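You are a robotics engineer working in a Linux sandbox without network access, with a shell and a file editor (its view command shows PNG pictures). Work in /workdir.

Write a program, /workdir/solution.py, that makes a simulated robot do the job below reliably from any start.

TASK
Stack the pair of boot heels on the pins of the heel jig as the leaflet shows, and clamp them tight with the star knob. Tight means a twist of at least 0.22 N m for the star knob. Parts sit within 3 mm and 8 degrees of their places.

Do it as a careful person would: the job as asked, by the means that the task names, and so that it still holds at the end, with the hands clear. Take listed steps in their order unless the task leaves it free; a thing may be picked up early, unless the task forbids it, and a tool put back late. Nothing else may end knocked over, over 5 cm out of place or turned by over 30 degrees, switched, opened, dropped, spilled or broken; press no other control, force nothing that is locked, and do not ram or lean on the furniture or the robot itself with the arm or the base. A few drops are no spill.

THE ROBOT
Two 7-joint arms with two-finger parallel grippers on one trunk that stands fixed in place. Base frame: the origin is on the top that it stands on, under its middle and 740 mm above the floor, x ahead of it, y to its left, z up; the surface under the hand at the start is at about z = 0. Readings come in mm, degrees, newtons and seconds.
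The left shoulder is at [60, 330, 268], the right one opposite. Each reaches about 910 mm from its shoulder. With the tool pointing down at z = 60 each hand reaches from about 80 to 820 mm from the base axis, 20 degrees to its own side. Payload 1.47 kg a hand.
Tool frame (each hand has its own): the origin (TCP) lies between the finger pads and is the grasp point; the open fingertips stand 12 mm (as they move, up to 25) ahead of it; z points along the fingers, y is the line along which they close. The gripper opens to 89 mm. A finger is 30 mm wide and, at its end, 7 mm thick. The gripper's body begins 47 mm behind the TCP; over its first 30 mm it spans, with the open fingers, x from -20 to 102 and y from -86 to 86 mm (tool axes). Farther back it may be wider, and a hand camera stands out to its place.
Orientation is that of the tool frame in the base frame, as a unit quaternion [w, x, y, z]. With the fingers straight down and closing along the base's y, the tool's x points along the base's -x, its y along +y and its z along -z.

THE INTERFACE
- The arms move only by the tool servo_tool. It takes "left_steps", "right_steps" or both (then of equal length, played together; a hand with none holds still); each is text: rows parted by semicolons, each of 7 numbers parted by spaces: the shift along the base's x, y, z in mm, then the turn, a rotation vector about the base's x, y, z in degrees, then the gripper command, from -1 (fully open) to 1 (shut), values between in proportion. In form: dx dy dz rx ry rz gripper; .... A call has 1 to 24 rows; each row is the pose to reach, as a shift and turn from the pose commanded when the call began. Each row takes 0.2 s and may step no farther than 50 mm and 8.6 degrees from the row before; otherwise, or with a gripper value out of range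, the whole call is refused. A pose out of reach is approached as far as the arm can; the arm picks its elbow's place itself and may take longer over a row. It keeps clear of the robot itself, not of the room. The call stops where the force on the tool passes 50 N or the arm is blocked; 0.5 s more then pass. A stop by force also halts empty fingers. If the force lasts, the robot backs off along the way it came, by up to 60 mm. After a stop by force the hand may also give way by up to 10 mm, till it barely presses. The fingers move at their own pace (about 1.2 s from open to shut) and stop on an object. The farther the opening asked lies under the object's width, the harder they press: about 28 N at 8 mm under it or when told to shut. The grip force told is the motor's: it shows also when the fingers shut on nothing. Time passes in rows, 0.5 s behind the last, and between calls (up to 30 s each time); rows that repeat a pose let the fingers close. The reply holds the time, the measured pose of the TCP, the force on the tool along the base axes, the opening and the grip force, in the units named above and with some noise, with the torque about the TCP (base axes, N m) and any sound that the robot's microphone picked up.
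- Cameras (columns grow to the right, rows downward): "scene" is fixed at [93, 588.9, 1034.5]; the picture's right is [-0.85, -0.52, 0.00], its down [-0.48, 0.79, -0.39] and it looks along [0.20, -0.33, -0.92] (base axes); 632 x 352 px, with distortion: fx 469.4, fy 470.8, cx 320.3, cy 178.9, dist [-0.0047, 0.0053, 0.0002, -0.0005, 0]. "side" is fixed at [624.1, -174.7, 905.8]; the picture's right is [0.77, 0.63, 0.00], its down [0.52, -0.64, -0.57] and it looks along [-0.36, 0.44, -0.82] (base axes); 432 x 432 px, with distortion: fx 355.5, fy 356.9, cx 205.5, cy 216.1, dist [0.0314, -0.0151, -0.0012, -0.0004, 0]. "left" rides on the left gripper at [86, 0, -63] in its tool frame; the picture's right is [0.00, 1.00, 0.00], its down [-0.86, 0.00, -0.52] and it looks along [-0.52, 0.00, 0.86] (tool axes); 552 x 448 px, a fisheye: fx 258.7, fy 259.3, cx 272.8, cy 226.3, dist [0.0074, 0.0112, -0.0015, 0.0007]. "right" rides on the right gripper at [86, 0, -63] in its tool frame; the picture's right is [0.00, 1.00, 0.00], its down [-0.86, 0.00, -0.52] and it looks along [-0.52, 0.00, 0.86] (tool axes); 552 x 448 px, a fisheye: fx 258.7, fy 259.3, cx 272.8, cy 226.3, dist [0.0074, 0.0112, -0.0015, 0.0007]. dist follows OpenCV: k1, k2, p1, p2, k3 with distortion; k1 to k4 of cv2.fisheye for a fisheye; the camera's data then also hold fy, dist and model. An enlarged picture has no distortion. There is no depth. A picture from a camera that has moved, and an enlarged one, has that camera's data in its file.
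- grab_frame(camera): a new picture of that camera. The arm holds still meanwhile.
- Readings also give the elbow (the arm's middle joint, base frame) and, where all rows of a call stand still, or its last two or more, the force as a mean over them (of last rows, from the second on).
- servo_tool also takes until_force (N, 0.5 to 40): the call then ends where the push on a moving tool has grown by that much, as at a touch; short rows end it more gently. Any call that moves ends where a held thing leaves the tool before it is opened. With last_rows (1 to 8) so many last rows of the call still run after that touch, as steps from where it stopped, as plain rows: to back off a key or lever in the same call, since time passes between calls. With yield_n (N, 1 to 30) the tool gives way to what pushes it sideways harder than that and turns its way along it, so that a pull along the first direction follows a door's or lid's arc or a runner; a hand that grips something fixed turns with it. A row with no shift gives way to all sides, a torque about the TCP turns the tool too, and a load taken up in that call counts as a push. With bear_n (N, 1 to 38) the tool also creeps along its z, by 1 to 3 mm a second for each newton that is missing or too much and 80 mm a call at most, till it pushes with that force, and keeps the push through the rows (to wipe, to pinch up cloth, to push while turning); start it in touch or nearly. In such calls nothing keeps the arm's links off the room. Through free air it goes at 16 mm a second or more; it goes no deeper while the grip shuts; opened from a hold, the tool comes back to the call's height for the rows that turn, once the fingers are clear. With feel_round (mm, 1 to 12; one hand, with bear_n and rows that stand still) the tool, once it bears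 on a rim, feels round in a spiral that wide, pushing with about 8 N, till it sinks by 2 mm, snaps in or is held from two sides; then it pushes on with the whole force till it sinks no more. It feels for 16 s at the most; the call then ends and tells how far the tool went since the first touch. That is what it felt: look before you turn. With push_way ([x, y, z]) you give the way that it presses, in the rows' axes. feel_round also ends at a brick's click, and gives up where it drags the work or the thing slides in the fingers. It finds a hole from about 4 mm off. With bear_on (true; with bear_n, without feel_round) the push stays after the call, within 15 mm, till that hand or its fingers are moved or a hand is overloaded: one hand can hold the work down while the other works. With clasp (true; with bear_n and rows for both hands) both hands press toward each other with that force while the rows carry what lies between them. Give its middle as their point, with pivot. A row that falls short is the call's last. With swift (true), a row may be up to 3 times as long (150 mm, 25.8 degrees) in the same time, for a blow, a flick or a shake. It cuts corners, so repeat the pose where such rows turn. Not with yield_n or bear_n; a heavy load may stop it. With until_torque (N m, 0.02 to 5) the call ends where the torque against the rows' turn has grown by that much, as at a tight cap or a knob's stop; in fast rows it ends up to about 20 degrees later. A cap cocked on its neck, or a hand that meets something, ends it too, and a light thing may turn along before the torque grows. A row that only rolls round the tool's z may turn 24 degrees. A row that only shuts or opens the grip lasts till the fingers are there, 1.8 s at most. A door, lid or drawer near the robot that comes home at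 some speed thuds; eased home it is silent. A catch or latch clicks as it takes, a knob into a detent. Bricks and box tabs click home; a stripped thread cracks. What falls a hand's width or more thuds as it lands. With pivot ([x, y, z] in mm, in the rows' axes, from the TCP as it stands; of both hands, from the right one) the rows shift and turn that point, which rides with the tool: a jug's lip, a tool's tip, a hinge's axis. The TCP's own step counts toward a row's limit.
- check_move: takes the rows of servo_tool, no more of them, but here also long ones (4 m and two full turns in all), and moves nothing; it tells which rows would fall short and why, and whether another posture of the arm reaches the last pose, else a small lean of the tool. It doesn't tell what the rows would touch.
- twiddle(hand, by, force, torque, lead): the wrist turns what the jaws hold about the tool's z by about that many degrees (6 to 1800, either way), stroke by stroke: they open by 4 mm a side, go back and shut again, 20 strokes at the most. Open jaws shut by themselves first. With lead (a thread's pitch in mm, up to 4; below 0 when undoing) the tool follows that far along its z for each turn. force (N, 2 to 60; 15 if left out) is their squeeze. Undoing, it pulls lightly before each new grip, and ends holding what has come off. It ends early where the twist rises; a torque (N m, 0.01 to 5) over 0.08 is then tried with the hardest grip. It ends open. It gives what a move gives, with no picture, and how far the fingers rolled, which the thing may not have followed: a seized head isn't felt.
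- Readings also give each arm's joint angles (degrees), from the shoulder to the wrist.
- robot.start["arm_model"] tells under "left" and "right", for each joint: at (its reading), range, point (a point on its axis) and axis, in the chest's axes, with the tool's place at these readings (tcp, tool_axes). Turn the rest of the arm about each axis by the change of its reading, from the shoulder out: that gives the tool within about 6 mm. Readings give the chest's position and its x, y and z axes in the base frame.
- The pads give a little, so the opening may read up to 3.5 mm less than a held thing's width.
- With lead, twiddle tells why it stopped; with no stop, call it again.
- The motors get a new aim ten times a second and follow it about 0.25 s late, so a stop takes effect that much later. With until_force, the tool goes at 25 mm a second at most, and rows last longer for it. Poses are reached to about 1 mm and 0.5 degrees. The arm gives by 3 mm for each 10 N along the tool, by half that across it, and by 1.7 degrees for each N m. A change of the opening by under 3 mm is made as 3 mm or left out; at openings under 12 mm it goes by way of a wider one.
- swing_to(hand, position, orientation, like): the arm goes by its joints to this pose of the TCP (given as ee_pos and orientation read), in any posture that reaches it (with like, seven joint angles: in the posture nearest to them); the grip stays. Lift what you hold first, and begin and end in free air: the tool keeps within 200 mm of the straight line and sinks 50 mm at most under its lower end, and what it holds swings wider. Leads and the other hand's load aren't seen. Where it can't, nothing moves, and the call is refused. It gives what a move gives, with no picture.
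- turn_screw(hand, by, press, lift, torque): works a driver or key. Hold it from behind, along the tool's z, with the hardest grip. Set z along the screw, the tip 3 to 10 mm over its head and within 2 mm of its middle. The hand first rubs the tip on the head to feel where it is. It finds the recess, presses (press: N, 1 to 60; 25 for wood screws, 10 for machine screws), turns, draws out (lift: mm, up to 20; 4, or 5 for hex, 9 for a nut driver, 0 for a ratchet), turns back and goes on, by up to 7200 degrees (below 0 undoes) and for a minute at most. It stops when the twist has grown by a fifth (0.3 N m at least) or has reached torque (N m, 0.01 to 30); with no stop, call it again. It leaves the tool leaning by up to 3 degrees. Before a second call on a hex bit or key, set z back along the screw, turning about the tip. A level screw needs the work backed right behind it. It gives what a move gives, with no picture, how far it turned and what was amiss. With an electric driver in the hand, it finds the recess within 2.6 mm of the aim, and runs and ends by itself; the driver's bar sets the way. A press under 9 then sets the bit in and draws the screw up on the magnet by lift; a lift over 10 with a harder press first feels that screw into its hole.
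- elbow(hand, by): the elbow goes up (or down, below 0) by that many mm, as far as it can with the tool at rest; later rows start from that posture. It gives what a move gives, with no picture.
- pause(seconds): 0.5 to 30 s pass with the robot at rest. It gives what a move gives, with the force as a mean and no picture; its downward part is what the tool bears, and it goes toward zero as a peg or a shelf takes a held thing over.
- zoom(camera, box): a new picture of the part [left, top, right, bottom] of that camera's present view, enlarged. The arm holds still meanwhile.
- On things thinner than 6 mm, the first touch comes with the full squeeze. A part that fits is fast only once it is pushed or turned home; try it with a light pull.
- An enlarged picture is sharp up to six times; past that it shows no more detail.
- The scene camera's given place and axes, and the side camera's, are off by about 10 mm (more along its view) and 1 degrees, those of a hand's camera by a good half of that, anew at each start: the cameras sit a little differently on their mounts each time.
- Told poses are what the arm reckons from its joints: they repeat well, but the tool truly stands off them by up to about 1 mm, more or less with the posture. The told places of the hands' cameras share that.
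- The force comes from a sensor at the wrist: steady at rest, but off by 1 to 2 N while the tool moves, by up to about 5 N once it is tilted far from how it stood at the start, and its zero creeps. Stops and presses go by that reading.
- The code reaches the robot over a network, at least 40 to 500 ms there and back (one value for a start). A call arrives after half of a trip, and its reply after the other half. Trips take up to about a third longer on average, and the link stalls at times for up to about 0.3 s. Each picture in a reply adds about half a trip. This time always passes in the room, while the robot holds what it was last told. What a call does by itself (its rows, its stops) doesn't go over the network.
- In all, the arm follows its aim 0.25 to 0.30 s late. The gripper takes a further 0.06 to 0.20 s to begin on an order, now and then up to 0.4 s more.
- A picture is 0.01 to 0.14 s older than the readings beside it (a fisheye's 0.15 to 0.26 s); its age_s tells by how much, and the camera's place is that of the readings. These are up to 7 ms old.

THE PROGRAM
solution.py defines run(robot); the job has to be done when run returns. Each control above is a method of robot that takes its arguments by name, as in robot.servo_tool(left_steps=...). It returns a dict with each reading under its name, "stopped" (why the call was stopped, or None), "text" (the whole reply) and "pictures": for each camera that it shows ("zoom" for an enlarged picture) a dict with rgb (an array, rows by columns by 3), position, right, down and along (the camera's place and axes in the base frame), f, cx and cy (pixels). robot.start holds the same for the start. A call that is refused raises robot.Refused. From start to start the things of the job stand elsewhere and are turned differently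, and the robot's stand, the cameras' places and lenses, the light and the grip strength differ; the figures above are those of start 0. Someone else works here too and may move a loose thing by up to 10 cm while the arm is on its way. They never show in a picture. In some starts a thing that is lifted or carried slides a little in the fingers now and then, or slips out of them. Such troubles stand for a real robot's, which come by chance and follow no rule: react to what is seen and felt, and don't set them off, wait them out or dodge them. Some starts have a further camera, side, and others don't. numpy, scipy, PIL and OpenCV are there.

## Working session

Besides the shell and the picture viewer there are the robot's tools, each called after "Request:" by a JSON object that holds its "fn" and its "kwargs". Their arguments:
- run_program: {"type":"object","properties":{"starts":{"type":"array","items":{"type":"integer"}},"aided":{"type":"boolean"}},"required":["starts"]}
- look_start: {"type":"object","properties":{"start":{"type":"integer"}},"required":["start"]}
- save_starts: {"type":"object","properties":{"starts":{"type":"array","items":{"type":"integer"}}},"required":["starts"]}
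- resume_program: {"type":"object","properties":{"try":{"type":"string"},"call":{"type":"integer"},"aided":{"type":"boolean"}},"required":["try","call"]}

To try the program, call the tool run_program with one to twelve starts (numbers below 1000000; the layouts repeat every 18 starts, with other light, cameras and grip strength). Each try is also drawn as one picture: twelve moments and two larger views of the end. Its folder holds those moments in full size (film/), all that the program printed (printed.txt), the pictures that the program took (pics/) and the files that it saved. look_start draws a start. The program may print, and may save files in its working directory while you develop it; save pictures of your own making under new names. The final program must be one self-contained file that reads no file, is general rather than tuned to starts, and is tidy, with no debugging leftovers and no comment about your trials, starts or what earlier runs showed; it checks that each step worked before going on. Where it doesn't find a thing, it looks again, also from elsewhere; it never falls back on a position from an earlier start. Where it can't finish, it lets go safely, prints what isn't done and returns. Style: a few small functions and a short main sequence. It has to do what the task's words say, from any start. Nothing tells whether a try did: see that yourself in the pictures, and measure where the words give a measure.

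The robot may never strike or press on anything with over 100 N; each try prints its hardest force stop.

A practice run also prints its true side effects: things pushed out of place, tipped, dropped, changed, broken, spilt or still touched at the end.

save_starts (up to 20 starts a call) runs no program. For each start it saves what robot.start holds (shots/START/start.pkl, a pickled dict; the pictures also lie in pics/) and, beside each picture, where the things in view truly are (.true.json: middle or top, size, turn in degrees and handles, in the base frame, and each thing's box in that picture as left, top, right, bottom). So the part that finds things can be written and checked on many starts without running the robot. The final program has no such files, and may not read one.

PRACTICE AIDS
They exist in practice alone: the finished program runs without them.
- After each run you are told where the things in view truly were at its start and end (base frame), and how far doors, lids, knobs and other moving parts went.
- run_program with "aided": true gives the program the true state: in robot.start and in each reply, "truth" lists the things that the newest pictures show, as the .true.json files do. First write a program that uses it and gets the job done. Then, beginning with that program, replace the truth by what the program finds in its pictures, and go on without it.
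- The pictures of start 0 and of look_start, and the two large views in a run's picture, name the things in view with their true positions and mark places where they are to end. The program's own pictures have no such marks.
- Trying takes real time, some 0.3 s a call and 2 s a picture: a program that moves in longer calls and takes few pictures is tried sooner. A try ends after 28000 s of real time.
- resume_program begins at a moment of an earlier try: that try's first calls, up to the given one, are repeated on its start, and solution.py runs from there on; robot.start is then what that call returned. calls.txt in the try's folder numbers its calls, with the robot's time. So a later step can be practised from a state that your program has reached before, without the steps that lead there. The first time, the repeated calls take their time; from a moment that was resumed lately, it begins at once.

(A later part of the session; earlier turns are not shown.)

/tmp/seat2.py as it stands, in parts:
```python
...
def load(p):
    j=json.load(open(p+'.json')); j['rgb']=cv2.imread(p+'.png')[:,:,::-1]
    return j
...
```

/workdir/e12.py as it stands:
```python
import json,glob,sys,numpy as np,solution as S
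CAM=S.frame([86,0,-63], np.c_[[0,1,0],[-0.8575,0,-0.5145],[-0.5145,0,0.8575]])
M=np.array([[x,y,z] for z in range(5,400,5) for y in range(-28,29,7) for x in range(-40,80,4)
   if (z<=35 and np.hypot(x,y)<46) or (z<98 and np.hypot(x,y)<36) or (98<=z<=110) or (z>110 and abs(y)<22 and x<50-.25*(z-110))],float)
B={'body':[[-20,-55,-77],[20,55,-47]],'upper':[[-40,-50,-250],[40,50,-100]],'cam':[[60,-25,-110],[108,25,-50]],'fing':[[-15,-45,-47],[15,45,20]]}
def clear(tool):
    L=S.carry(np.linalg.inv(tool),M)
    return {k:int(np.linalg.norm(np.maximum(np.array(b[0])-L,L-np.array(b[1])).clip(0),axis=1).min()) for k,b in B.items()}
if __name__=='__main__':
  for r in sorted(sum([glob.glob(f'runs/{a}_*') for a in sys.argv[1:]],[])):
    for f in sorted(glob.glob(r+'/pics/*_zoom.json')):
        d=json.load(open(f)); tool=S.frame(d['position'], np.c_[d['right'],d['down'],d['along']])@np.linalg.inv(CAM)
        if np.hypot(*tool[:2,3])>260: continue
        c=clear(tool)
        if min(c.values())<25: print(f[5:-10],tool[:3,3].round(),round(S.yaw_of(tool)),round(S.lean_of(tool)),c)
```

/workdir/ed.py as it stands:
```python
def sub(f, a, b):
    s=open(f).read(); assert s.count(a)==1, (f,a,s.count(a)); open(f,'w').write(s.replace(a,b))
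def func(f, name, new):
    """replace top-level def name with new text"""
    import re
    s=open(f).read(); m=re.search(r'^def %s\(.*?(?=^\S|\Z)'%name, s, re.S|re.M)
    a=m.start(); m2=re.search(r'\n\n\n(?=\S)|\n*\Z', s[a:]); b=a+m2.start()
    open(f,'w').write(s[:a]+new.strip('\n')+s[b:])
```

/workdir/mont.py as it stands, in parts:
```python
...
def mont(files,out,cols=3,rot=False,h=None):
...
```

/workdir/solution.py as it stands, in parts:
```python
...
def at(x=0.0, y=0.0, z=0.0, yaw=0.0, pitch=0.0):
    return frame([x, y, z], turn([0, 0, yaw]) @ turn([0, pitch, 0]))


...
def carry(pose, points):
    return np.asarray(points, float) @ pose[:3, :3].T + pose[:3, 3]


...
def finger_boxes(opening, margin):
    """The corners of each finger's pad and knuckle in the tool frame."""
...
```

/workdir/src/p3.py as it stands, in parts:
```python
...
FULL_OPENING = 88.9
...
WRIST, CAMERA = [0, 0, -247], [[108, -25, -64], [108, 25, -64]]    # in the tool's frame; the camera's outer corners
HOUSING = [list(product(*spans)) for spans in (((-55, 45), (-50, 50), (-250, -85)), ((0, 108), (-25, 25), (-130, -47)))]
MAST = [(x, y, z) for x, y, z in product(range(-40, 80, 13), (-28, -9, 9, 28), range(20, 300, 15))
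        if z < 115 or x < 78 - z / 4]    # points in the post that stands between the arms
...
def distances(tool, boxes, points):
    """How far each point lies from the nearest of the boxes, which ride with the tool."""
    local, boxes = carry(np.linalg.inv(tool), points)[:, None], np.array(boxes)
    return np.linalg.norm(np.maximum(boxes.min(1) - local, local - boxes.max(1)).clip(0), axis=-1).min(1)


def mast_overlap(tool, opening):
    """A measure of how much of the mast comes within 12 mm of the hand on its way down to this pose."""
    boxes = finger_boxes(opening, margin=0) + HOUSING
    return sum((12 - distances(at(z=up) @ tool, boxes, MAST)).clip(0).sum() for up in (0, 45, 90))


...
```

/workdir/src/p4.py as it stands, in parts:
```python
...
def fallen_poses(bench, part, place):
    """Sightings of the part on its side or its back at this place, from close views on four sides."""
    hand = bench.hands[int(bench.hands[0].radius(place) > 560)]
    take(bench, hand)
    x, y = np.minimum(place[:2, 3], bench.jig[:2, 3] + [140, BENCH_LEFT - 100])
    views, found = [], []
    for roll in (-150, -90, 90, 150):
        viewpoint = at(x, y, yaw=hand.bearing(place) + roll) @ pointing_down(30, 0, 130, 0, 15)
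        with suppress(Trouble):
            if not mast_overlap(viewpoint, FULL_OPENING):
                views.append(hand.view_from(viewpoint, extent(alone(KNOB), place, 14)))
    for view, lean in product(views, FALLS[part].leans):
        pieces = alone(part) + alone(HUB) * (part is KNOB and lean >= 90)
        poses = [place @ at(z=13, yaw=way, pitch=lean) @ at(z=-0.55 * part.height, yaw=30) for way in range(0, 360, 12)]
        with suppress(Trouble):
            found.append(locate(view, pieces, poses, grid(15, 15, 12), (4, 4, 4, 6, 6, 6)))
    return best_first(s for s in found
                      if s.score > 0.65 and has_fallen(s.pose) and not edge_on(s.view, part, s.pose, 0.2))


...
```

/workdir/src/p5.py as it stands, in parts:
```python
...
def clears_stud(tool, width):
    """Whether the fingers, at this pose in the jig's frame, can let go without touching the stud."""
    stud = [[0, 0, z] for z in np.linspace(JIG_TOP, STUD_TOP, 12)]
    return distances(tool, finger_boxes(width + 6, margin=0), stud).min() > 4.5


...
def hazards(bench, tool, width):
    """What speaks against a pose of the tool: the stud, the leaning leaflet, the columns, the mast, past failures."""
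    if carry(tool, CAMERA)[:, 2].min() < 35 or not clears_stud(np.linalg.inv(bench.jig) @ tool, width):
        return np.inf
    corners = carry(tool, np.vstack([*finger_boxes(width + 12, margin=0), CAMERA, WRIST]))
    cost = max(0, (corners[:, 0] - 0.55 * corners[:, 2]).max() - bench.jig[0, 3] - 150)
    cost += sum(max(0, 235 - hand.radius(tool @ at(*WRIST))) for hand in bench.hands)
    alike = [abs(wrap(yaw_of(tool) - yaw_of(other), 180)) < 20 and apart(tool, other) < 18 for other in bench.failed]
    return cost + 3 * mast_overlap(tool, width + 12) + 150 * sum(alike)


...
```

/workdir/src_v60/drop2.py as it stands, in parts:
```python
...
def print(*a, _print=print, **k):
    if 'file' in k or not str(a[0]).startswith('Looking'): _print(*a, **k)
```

```bash
cd /workdir; python - <<'E'
from ed import *
sub('src/p3.py','''HOUSING = [list(product(*spans)) for spans in (((-55, 45), (-50, 50), (-250, -85)), ((0, 108), (-25, 25), (-130, -47)))]
''','''BODY_BOX = list(product((-55, 45), (-50, 50), (-250, -85)))
CAMERA_BOX = list(product((60, 108), (-25, 25), (-110, -47)))
''')
func('src/p3.py','mast_overlap','''def mast_overlap(tool, boxes):
    """A measure of how much of the mast comes within 12 mm of the boxes on the tool's way down to this pose."""
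    return np.sqrt(sum((12 - distances(at(z=up) @ tool, boxes, MAST)).clip(0).sum() for up in (0, 45, 90)))
''')
sub('src/p5.py','''    if carry(tool, CAMERA)[:, 2].min() < 35 or not clears_stud(np.linalg.inv(bench.jig) @ tool, width):
        return np.inf
    corners = carry(tool, np.vstack([*finger_boxes(width + 12, margin=0), CAMERA, WRIST]))
''','''    camera_clear = carry(tool, CAMERA)[:, 2].min() >= 35 and not mast_overlap(tool, [CAMERA_BOX])
    if not camera_clear or not clears_stud(np.linalg.inv(bench.jig) @ tool, width):
        return np.inf
    fingers = finger_boxes(width + 12, margin=0)
    corners = carry(tool, np.vstack([*fingers, CAMERA, WRIST]))
''')
sub('src/p5.py',"3 * mast_overlap(tool, width + 12)","15 * mast_overlap(tool, [*fingers, BODY_BOX])")
sub('src/p4.py',"mast_overlap(viewpoint, FULL_OPENING)","mast_overlap(viewpoint, [BODY_BOX, CAMERA_BOX])")
E
sh mk.sh; awk 'length>120' solution.py; python e13.py; diff final_v60.py solution.py
```

```text
SPACER 92 -52 | old r head   90 lean  0 cost    0 clear   0 t 0.1 | new r head  -60 lean 12 cost   49 clear  10 t 0.2
SPACER 92 -52 | old r head   75 lean  0 cost    0 clear   0 t 0.1 | new r head  -45 lean 12 cost   51 clear  10 t 0.2
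SPACER 116 -107 | old r head   90 lean  0 cost    6 clear  15 t 0.1 | new r head   90 lean  0 cost    6 clear  15 t 0.2
KNOB 136 -26 | old r head   55 lean  0 cost    0 clear   4 t 0.0 | new r head   -5 lean  6 cost   19 clear  41 t 0.1
KNOB 117 58 | old r head   87 lean  0 cost    0 clear  12 t 0.0 | new r head   27 lean  6 cost   19 clear  35 t 0.1
KNOB 142 11 | old r head   89 lean  0 cost    0 clear  10 t 0.0 | new r head   29 lean  6 cost   19 clear  34 t 0.1
KNOB 124 2 | old r head   81 lean  0 cost    0 clear   0 t 0.0 | new r head   21 lean  6 cost   25 clear  21 t 0.1
SPACER 90 181 | old r head  -60 lean 21 cost   66 clear  61 t 0.1 | new r head  -60 lean 21 cost   66 clear  61 t 0.3
KNOB 91 -201 | old r head   62 lean 21 cost   70 clear  69 t 0.0 | new r head   62 lean 21 cost   70 clear  69 t 0.1
SPACER 70 0 | old r head   90 lean  0 cost    0 clear   0 t 0.1 | new r head    0 lean 21 cost  511 clear   0 t 0.2
SPACER 30 -80 | old r head   90 lean  0 cost    0 clear   0 t 0.1 | new l head  -90 lean 12 cost   90 clear  33 t 0.2
SPACER 30 80 | old r head   90 lean  0 cost    0 clear  18 t 0.1 | new r head   90 lean 12 cost   71 clear  33 t 0.2
KNOB 90 0 | old r head   60 lean  0 cost    1 clear   0 t 0.0 | new r head    0 lean 17 cost  215 clear   0 t 0.1
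KNOB 50 -70 | old r head   80 lean  0 cost    0 clear   0 t 0.0 | new l head -100 lean 17 cost  122 clear  21 t 0.1
KNOB 40 90 | old r head   80 lean  0 cost    0 clear  25 t 0.0 | new r head   80 lean  6 cost   41 clear  38 t 0.1
SPACER 0 -110 | old r head  120 lean  0 cost    7 clear   0 t 0.1 | new r head  150 lean  0 cost    8 clear  24 t 0.2
425a426,429
> BODY_BOX = list(product((-55, 45), (-50, 50), (-250, -85)))
> CAMERA_BOX = list(product((60, 108), (-25, 25), (-110, -47)))
> MAST = [(x, y, z) for x, y, z in product(range(-40, 80, 13), (-28, -9, 9, 28), range(20, 300, 15))
>         if z < 115 or x < 78 - z / 4]    # points in the post that stands between the arms
432a437,447
> def distances(tool, boxes, points):
>     """How far each point lies from the nearest of the boxes, which ride with the tool."""
>     local, boxes = carry(np.linalg.inv(tool), points)[:, None], np.array(boxes)
>     return np.linalg.norm(np.maximum(boxes.min(1) - local, local - boxes.max(1)).clip(0), axis=-1).min(1)
> 
> 
> def mast_overlap(tool, boxes):
>     """A measure of how much of the mast comes within 12 mm of the boxes on the tool's way down to this pose."""
>     return np.sqrt(sum((12 - distances(at(z=up) @ tool, boxes, MAST)).clip(0).sum() for up in (0, 45, 90)))
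> 
> 
723c738,739
<             views.append(hand.view_from(viewpoint, extent(alone(KNOB), place, 14)))
---
>             if not mast_overlap(viewpoint, [BODY_BOX, CAMERA_BOX]):
>                 views.append(hand.view_from(viewpoint, extent(alone(KNOB), place, 14)))
791,794c807,808
<     stud = carry(np.linalg.inv(tool), [[0, 0, z] for z in np.linspace(JIG_TOP, STUD_TOP, 12)])
<     boxes = np.array(finger_boxes(width + 6, margin=0))
<     outside = np.maximum(boxes.min(1) - stud[:, None], stud[:, None] - boxes.max(1)).clip(0)
<     return np.linalg.norm(outside, axis=-1).min() > 4.5
---
>     stud = [[0, 0, z] for z in np.linspace(JIG_TOP, STUD_TOP, 12)]
>     return distances(tool, finger_boxes(width + 6, margin=0), stud).min() > 4.5
808,809c822,824
<     """What speaks against a pose of the tool: the stud, the leaflet, which leans back, the columns, past failures."""
<     if carry(tool, CAMERA)[:, 2].min() < 35 or not clears_stud(np.linalg.inv(bench.jig) @ tool, width):
---
>     """What speaks against a pose of the tool: the stud, the leaning leaflet, the columns, the mast, past failures."""
>     camera_clear = carry(tool, CAMERA)[:, 2].min() >= 35 and not mast_overlap(tool, [CAMERA_BOX])
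>     if not camera_clear or not clears_stud(np.linalg.inv(bench.jig) @ tool, width):
811c826,827
<     corners = carry(tool, np.vstack([*finger_boxes(width + 12, margin=0), CAMERA, WRIST]))
---
>     fingers = finger_boxes(width + 12, margin=0)
>     corners = carry(tool, np.vstack([*fingers, CAMERA, WRIST]))
815c831
<     return cost + 150 * sum(alike)
---
>     return cost + 15 * mast_overlap(tool, [*fingers, BODY_BOX]) + 150 * sum(alike)
```

Request:
{"fn": "run_program", "kwargs": {"starts": [158,176,164,166,170,162,171,172]}}

```text
start 158: the program ran to its end; ended at 785 s after 382 calls; force stops 0; side effects: none; picture: runs/064_start158/film.png
truly, at the start (base frame, mm): rubber top piece middle [207.0, 210.0, 25.0], turned -79.0 degrees; rubber top piece middle [249.0, -340.0, 25.0], turned -88.0 degrees; dark leather lift middle [140.0, 98.0, 24.0], turned -73.0 degrees; dark leather lift middle [251.0, -248.0, 24.0], turned -91.0 degrees; pale leather lift middle [118.0, 187.0, 24.0], turned -76.0 degrees; pale leather lift middle [340.0, -342.0, 24.0], turned -91.0 degrees; fibre seat lift middle [229.0, 120.0, 24.0], turned -76.0 degrees; fibre seat lift middle [342.0, -250.0, 24.0], turned -94.0 degrees; press plate middle [367.0, -29.0, 18.0], turned -89.0 degrees; brass spacer middle [92.0, -52.0, 5.0], turned -138.0 degrees; star knob middle [369.0, -148.0, 14.0], turned 14.0 degrees; heel leaflet middle [579.0, -90.0, 133.0], turned -88.0 degrees; wooden block middle [367.0, -29.0, 7.0], turned -89.0 degrees; lift board middle [173.0, 154.0, 11.0], turned -76.0 degrees
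truly, at the end (base frame, mm): rubber top piece middle [269.0, -17.0, 16.0], turned -90.0 degrees; rubber top piece middle [268.0, -103.0, 15.0], turned -90.0 degrees; dark leather lift middle [269.0, -17.0, 22.0], turned -90.0 degrees; dark leather lift middle [269.0, -103.0, 22.0], turned -90.0 degrees; pale leather lift middle [269.0, -17.0, 28.0], turned -90.0 degrees; pale leather lift middle [269.0, -103.0, 28.0], turned -90.0 degrees; fibre seat lift middle [268.0, -17.0, 34.0], turned -90.0 degrees; fibre seat lift middle [268.0, -103.0, 34.0], turned -90.0 degrees; press plate middle [268.0, -59.0, 41.0], turned -90.0 degrees; brass spacer middle [268.0, -61.0, 50.0], turned -32.0 degrees; star knob middle [268.0, -60.0, 68.0], turned -69.0 degrees
Both heels are stacked and clamped tight.

start 176: the program ran to its end; ended at 758 s after 457 calls; force stops 0; side effects: none; picture: runs/064_start176/film.png
truly, at the start (base frame, mm): rubber top piece middle [207.0, 210.0, 25.0], turned -79.0 degrees; rubber top piece middle [249.0, -340.0, 25.0], turned -88.0 degrees; dark leather lift middle [140.0, 98.0, 24.0], turned -73.0 degrees; dark leather lift middle [251.0, -248.0, 24.0], turned -91.0 degrees; pale leather lift middle [118.0, 187.0, 24.0], turned -76.0 degrees; pale leather lift middle [340.0, -342.0, 24.0], turned -91.0 degrees; fibre seat lift middle [229.0, 120.0, 24.0], turned -76.0 degrees; fibre seat lift middle [342.0, -250.0, 24.0], turned -94.0 degrees; press plate middle [367.0, -29.0, 18.0], turned -89.0 degrees; brass spacer middle [92.0, -52.0, 5.0], turned -138.0 degrees; star knob middle [369.0, -148.0, 14.0], turned 14.0 degrees; heel leaflet middle [579.0, -90.0, 133.0], turned -88.0 degrees; wooden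 block middle [367.0, -29.0, 7.0], turned -89.0 degrees; lift board middle [173.0, 154.0, 11.0], turned -76.0 degrees; lift board middle [295.0, -295.0, 11.0], turned -91.0 degrees
truly, at the end (base frame, mm): rubber top piece middle [269.0, -17.0, 16.0], turned -90.0 degrees; rubber top piece middle [269.0, -103.0, 15.0], turned -90.0 degrees; dark leather lift middle [269.0, -17.0, 22.0], turned -90.0 degrees; dark leather lift middle [269.0, -103.0, 22.0], turned -90.0 degrees; pale leather lift middle [268.0, -17.0, 28.0], turned -90.0 degrees; pale leather lift middle [269.0, -103.0, 28.0], turned -91.0 degrees; fibre seat lift middle [268.0, -17.0, 34.0], turned -90.0 degrees; fibre seat lift middle [268.0, -103.0, 34.0], turned -91.0 degrees; press plate middle [268.0, -60.0, 41.0], turned -90.0 degrees; brass spacer middle [268.0, -60.0, 50.0], turned -17.0 degrees; star knob middle [268.0, -60.0, 68.0], turned -124.0 degrees
Looking again: the right arm stopped: stopped in row 6 (right hand): the held thing left the tool; the commanded pose is now the measured one.
Both heels are stacked and clamped tight.

start 164: the program ran to its end; ended at 781 s after 384 calls; force stops 0; side effects: none; picture: runs/064_start164/film.png
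truly, at the start (base frame, mm): rubber top piece middle [263.0, 203.0, 25.0], turned -102.0 degrees; rubber top piece middle [260.0, -331.0, 25.0], turned -82.0 degrees; dark leather lift middle [157.0, 127.0, 24.0], turned -96.0 degrees; dark leather lift middle [252.0, -239.0, 24.0], turned -85.0 degrees; pale leather lift middle [171.0, 218.0, 24.0], turned -99.0 degrees; pale leather lift middle [351.0, -322.0, 24.0], turned -85.0 degrees; fibre seat lift middle [248.0, 113.0, 24.0], turned -99.0 degrees; fibre seat lift middle [343.0, -231.0, 24.0], turned -88.0 degrees; press plate middle [381.0, 13.0, 18.0], turned -68.0 degrees; brass spacer middle [116.0, -107.0, 5.0], turned -159.0 degrees; star knob middle [136.0, -26.0, 14.0], turned -125.0 degrees; heel leaflet middle [574.0, -60.0, 133.0], turned -88.0 degrees; wooden block middle [381.0, 13.0, 7.0], turned -68.0 degrees; lift board middle [301.0, -281.0, 11.0], turned -85.0 degrees; lift board middle [209.0, 165.0, 11.0], turned -99.0 degrees
truly, at the end (base frame, mm): rubber top piece middle [269.0, -17.0, 16.0], turned -90.0 degrees; rubber top piece middle [269.0, -103.0, 15.0], turned -90.0 degrees; dark leather lift middle [269.0, -17.0, 22.0], turned -90.0 degrees; dark leather lift middle [269.0, -103.0, 22.0], turned -90.0 degrees; pale leather lift middle [269.0, -17.0, 28.0], turned -90.0 degrees; pale leather lift middle [268.0, -103.0, 28.0], turned -90.0 degrees; fibre seat lift middle [268.0, -17.0, 34.0], turned -90.0 degrees; fibre seat lift middle [268.0, -103.0, 34.0], turned -90.0 degrees; press plate middle [267.0, -60.0, 41.0], turned -90.0 degrees; brass spacer middle [268.0, -61.0, 50.0], turned -105.0 degrees; star knob middle [268.0, -60.0, 68.0], turned -128.0 degrees
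Both heels are stacked and clamped tight.

start 166: the program ran to its end; ended at 939 s after 482 calls; force stops 0; side effects: none; picture: runs/064_start166/film.png
truly, at the start (base frame, mm): rubber top piece middle [326.0, 260.0, 25.0], turned -101.0 degrees; rubber top piece middle [256.0, -321.0, 25.0], turned -96.0 degrees; dark leather lift middle [221.0, 182.0, 24.0], turned -95.0 degrees; dark leather lift middle [269.0, -230.0, 24.0], turned -99.0 degrees; pale leather lift middle [234.0, 273.0, 24.0], turned -98.0 degrees; pale leather lift middle [346.0, -335.0, 24.0], turned -99.0 degrees; fibre seat lift middle [312.0, 169.0, 24.0], turned -98.0 degrees; fibre seat lift middle [360.0, -244.0, 24.0], turned -102.0 degrees; press plate middle [387.0, -35.0, 18.0], turned -88.0 degrees; brass spacer middle [164.0, -178.0, 5.0], turned -57.0 degrees; star knob middle [117.0, 58.0, 14.0], turned 27.0 degrees; heel leaflet middle [549.0, -103.0, 133.0], turned -90.0 degrees; wooden block middle [387.0, -35.0, 7.0], turned -88.0 degrees; lift board middle [273.0, 221.0, 11.0], turned -98.0 degrees
truly, at the end (base frame, mm): rubber top piece middle [269.0, -17.0, 16.0], turned -89.0 degrees; rubber top piece middle [269.0, -103.0, 15.0], turned -90.0 degrees; dark leather lift middle [269.0, -17.0, 22.0], turned -89.0 degrees; dark leather lift middle [269.0, -103.0, 22.0], turned -90.0 degrees; pale leather lift middle [268.0, -17.0, 28.0], turned -90.0 degrees; pale leather lift middle [268.0, -104.0, 28.0], turned -90.0 degrees; fibre seat lift middle [268.0, -17.0, 34.0], turned -90.0 degrees; fibre seat lift middle [268.0, -103.0, 34.0], turned -90.0 degrees; press plate middle [269.0, -59.0, 41.0], turned -90.0 degrees; brass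 spacer middle [269.0, -60.0, 50.0], turned -6.0 degrees; star knob middle [268.0, -60.0, 68.0], turned -65.0 degrees
Looking again: the right arm stopped: stopped in row 4 (right hand): the held thing left the tool; the commanded pose is now the measured one.
Looking again: something is in the way beside the brass spacer.
Both heels are stacked and clamped tight.

start 170: the program ran to its end; ended at 705 s after 385 calls; force stops 0; side effects: none; picture: runs/064_start170/film.png
truly, at the start (base frame, mm): rubber top piece middle [307.0, 219.0, 25.0], turned -95.0 degrees; rubber top piece middle [227.0, -329.0, 25.0], turned -87.0 degrees; dark leather lift middle [212.0, 131.0, 24.0], turned -89.0 degrees; dark leather lift middle [226.0, -237.0, 24.0], turned -90.0 degrees; pale leather lift middle [215.0, 223.0, 24.0], turned -92.0 degrees; pale leather lift middle [319.0, -329.0, 24.0], turned -90.0 degrees; fibre seat lift middle [303.0, 127.0, 24.0], turned -92.0 degrees; fibre seat lift middle [318.0, -237.0, 24.0], turned -93.0 degrees; press plate middle [406.0, -27.0, 18.0], turned -93.0 degrees; brass spacer middle [401.0, -263.0, 5.0], turned 143.0 degrees; star knob middle [142.0, 11.0, 14.0], turned 29.0 degrees; heel leaflet middle [582.0, -60.0, 133.0], turned -90.0 degrees; wooden block middle [406.0, -27.0, 7.0], turned -93.0 degrees; lift board middle [259.0, 175.0, 11.0], turned -92.0 degrees; lift board middle [272.0, -283.0, 11.0], turned -90.0 degrees
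truly, at the end (base frame, mm): rubber top piece middle [269.0, -17.0, 16.0], turned -90.0 degrees; rubber top piece middle [269.0, -103.0, 15.0], turned -90.0 degrees; dark leather lift middle [268.0, -17.0, 22.0], turned -90.0 degrees; dark leather lift middle [269.0, -103.0, 22.0], turned -89.0 degrees; pale leather lift middle [268.0, -17.0, 28.0], turned -90.0 degrees; pale leather lift middle [268.0, -103.0, 28.0], turned -90.0 degrees; fibre seat lift middle [268.0, -17.0, 34.0], turned -90.0 degrees; fibre seat lift middle [268.0, -103.0, 34.0], turned -89.0 degrees; press plate middle [269.0, -60.0, 41.0], turned -90.0 degrees; brass spacer middle [269.0, -60.0, 50.0], turned 49.0 degrees; star knob middle [268.0, -60.0, 68.0], turned -7.0 degrees
Both heels are stacked and clamped tight.

start 162: the program ran to its end; ended at 716 s after 424 calls; force stops 0; side effects: none; picture: runs/064_start162/film.png
truly, at the start (base frame, mm): rubber top piece middle [264.0, 489.0, 25.0], turned -75.0 degrees; rubber top piece middle [166.0, -65.0, 25.0], turned -96.0 degrees; dark leather lift middle [206.0, 373.0, 24.0], turned -69.0 degrees; dark leather lift middle [181.0, 26.0, 24.0], turned -99.0 degrees; pale leather lift middle [176.0, 460.0, 24.0], turned -72.0 degrees; pale leather lift middle [257.0, -80.0, 24.0], turned -99.0 degrees; fibre seat lift middle [292.0, 402.0, 24.0], turned -72.0 degrees; fibre seat lift middle [271.0, 11.0, 24.0], turned -102.0 degrees; press plate middle [428.0, 125.0, 18.0], turned -120.0 degrees; brass spacer middle [487.0, -87.0, 5.0], turned 70.0 degrees; star knob middle [423.0, 280.0, 14.0], turned -68.0 degrees; wooden block middle [428.0, 125.0, 7.0], turned -120.0 degrees; lift board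 middle [218.0, -27.0, 11.0], turned -99.0 degrees; heel leaflet middle [620.0, 245.0, 133.0], turned -91.0 degrees; die spring middle [421.0, -202.0, 31.0], turned 90.0 degrees; hook punch middle [315.0, -202.0, 31.0], turned 90.0 degrees
truly, at the end (base frame, mm): rubber top piece middle [319.0, 233.0, 16.0], turned -90.0 degrees; rubber top piece middle [319.0, 147.0, 15.0], turned -90.0 degrees; dark leather lift middle [319.0, 234.0, 22.0], turned -90.0 degrees; dark leather lift middle [319.0, 147.0, 22.0], turned -90.0 degrees; pale leather lift middle [318.0, 233.0, 28.0], turned -90.0 degrees; pale leather lift middle [318.0, 147.0, 28.0], turned -90.0 degrees; fibre seat lift middle [318.0, 233.0, 34.0], turned -91.0 degrees; fibre seat lift middle [318.0, 147.0, 34.0], turned -90.0 degrees; press plate middle [318.0, 190.0, 41.0], turned -90.0 degrees; brass spacer middle [318.0, 189.0, 50.0], turned -52.0 degrees; star knob middle [318.0, 190.0, 68.0], turned 160.0 degrees
Both heels are stacked and clamped tight.

start 171: the program ran to its end; ended at 731 s after 424 calls; force stops 0; side effects: none; picture: runs/064_start171/film.png
truly, at the start (base frame, mm): rubber top piece middle [411.0, 314.0, 25.0], turned -93.0 degrees; rubber top piece middle [232.0, -262.0, 25.0], turned -98.0 degrees; dark leather lift middle [319.0, 223.0, 24.0], turned -87.0 degrees; dark leather lift middle [250.0, -171.0, 24.0], turned -101.0 degrees; pale leather lift middle [319.0, 314.0, 24.0], turned -90.0 degrees; pale leather lift middle [322.0, -279.0, 24.0], turned -101.0 degrees; fibre seat lift middle [410.0, 222.0, 24.0], turned -90.0 degrees; fibre seat lift middle [339.0, -189.0, 24.0], turned -104.0 degrees; press plate middle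 [416.0, 82.0, 18.0], turned -85.0 degrees; brass spacer middle [90.0, 181.0, 5.0], turned 82.0 degrees; star knob middle [455.0, -52.0, 14.0], turned 68.0 degrees; wooden block middle [416.0, 82.0, 7.0], turned -85.0 degrees; heel leaflet middle [612.0, -63.0, 133.0], turned -93.0 degrees; lift board middle [364.0, 268.0, 11.0], turned -90.0 degrees; lift board middle [285.0, -225.0, 11.0], turned -101.0 degrees
truly, at the end (base frame, mm): rubber top piece middle [319.0, 33.0, 16.0], turned -90.0 degrees; rubber top piece middle [318.0, -53.0, 15.0], turned -90.0 degrees; dark leather lift middle [319.0, 33.0, 22.0], turned -90.0 degrees; dark leather lift middle [318.0, -53.0, 22.0], turned -90.0 degrees; pale leather lift middle [318.0, 33.0, 28.0], turned -90.0 degrees; pale leather lift middle [318.0, -53.0, 28.0], turned -90.0 degrees; fibre seat lift middle [318.0, 33.0, 34.0], turned -90.0 degrees; fibre seat lift middle [318.0, -53.0, 34.0], turned -90.0 degrees; press plate middle [319.0, -10.0, 41.0], turned -90.0 degrees; brass spacer middle [319.0, -10.0, 50.0], turned -159.0 degrees; star knob middle [318.0, -10.0, 68.0], turned 162.0 degrees
Both heels are stacked and clamped tight.

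start 172: the program ran to its end; ended at 718 s after 406 calls; force stops 0; side effects: none; picture: runs/064_start172/film.png
truly, at the start (base frame, mm): rubber top piece middle [312.0, 330.0, 25.0], turned -68.0 degrees; rubber top piece middle [350.0, -296.0, 25.0], turned -74.0 degrees; dark leather lift middle [268.0, 208.0, 24.0], turned -62.0 degrees; dark leather lift middle [329.0, -206.0, 24.0], turned -77.0 degrees; pale leather lift middle [229.0, 291.0, 24.0], turned -65.0 degrees; pale leather lift middle [439.0, -275.0, 24.0], turned -77.0 degrees; fibre seat lift middle [351.0, 247.0, 24.0], turned -65.0 degrees; fibre seat lift middle [418.0, -185.0, 24.0], turned -80.0 degrees; press plate middle [436.0, 33.0, 18.0], turned -92.0 degrees; brass spacer middle [496.0, -56.0, 5.0], turned 159.0 degrees; star knob middle [91.0, -201.0, 14.0], turned -58.0 degrees; heel leaflet middle [626.0, -19.0, 133.0], turned -90.0 degrees; wooden block middle [436.0, 33.0, 7.0], turned -92.0 degrees; lift board middle [290.0, 269.0, 11.0], turned -65.0 degrees; lift board middle [384.0, -241.0, 11.0], turned -77.0 degrees
truly, at the end (base frame, mm): rubber top piece middle [318.0, 33.0, 16.0], turned -90.0 degrees; rubber top piece middle [319.0, -53.0, 15.0], turned -90.0 degrees; dark leather lift middle [319.0, 33.0, 22.0], turned -90.0 degrees; dark leather lift middle [319.0, -53.0, 22.0], turned -90.0 degrees; pale leather lift middle [318.0, 33.0, 28.0], turned -90.0 degrees; pale leather lift middle [318.0, -53.0, 28.0], turned -90.0 degrees; fibre seat lift middle [318.0, 33.0, 34.0], turned -90.0 degrees; fibre seat lift middle [318.0, -53.0, 34.0], turned -90.0 degrees; press plate middle [317.0, -9.0, 41.0], turned -90.0 degrees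; brass spacer middle [318.0, -9.0, 50.0], turned 37.0 degrees; star knob middle [318.0, -10.0, 68.0], turned -129.0 degrees
Both heels are stacked and clamped tight.
```

```bash
cd /workdir; python e12.py 064; cat > mis.py <<'E'
import glob, sys, json, mont
# the enlarged pictures round each renewed survey
out=[]
for r in sys.argv[2:]:
    fs=sorted(glob.glob(f'runs/{r}/pics/*.png'))[4:]
    z=['zoom' in f for f in fs]
    for i in range(12,len(fs)):
        if z[i-1] and not z[i]:
            j=next(k for k in range(i,len(fs)) if z[k])
            sel=fs[i-4:i]+fs[j:j+2]; out+=sel
            for f in sel: print(r,f[-12:-9],json.load(open(f[:-4]+'.json'))['position'])
mont.mont(out,sys.argv[1],6,False,250)
E
python mis.py m7.png 064_start176 064_start166
```

```text
064_start158/pics/352 [ 92. -55. 121.] -45 12 {'body': 54, 'upper': 56, 'cam': 110, 'fing': 11}
064_start158/pics/356 [ 94. -57.  45.] -46 12 {'body': 23, 'upper': 43, 'cam': 103, 'fing': 28}
064_start176/pics/418 [ 92. -55. 121.] -60 12 {'body': 48, 'upper': 47, 'cam': 110, 'fing': 12}
064_start176 212 [255.4, 207.8, 150.8]
064_start176 217 [256.9, 221.2, 78.0]
064_start176 230 [403.9, -18.7, 150.9]
064_start176 233 [332.6, -18.4, 212.9]
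064_start176 255 [297.7, 140.3, 180.4]
064_start176 260 [285.0, 129.5, 196.8]
064_start176 295 [448.0, -259.8, 122.1]
064_start176 307 [374.6, -105.5, 180.7]
064_start176 310 [374.8, -103.7, 134.1]
064_start176 320 [374.5, -105.3, 180.6]
064_start176 354 [332.5, 151.4, 180.6]
064_start176 359 [333.2, 143.4, 121.5]
064_start166 354 [234.2, -108.0, 164.3]
064_start166 359 [232.2, -100.3, 87.7]
064_start166 373 [318.3, 26.3, 163.9]
064_start166 377 [335.1, -58.5, 212.1]
064_start166 398 [271.4, -181.6, 180.8]
064_start166 401 [271.8, -181.0, 107.5]
064_start166 398 [271.4, -181.6, 180.8]
064_start166 401 [271.8, -181.0, 107.5]
064_start166 411 [318.0, 26.5, 164.7]
064_start166 415 [335.5, -58.2, 212.6]
064_start166 448 [279.7, -114.6, 180.7]
064_start166 451 [280.0, -115.5, 107.6]
```

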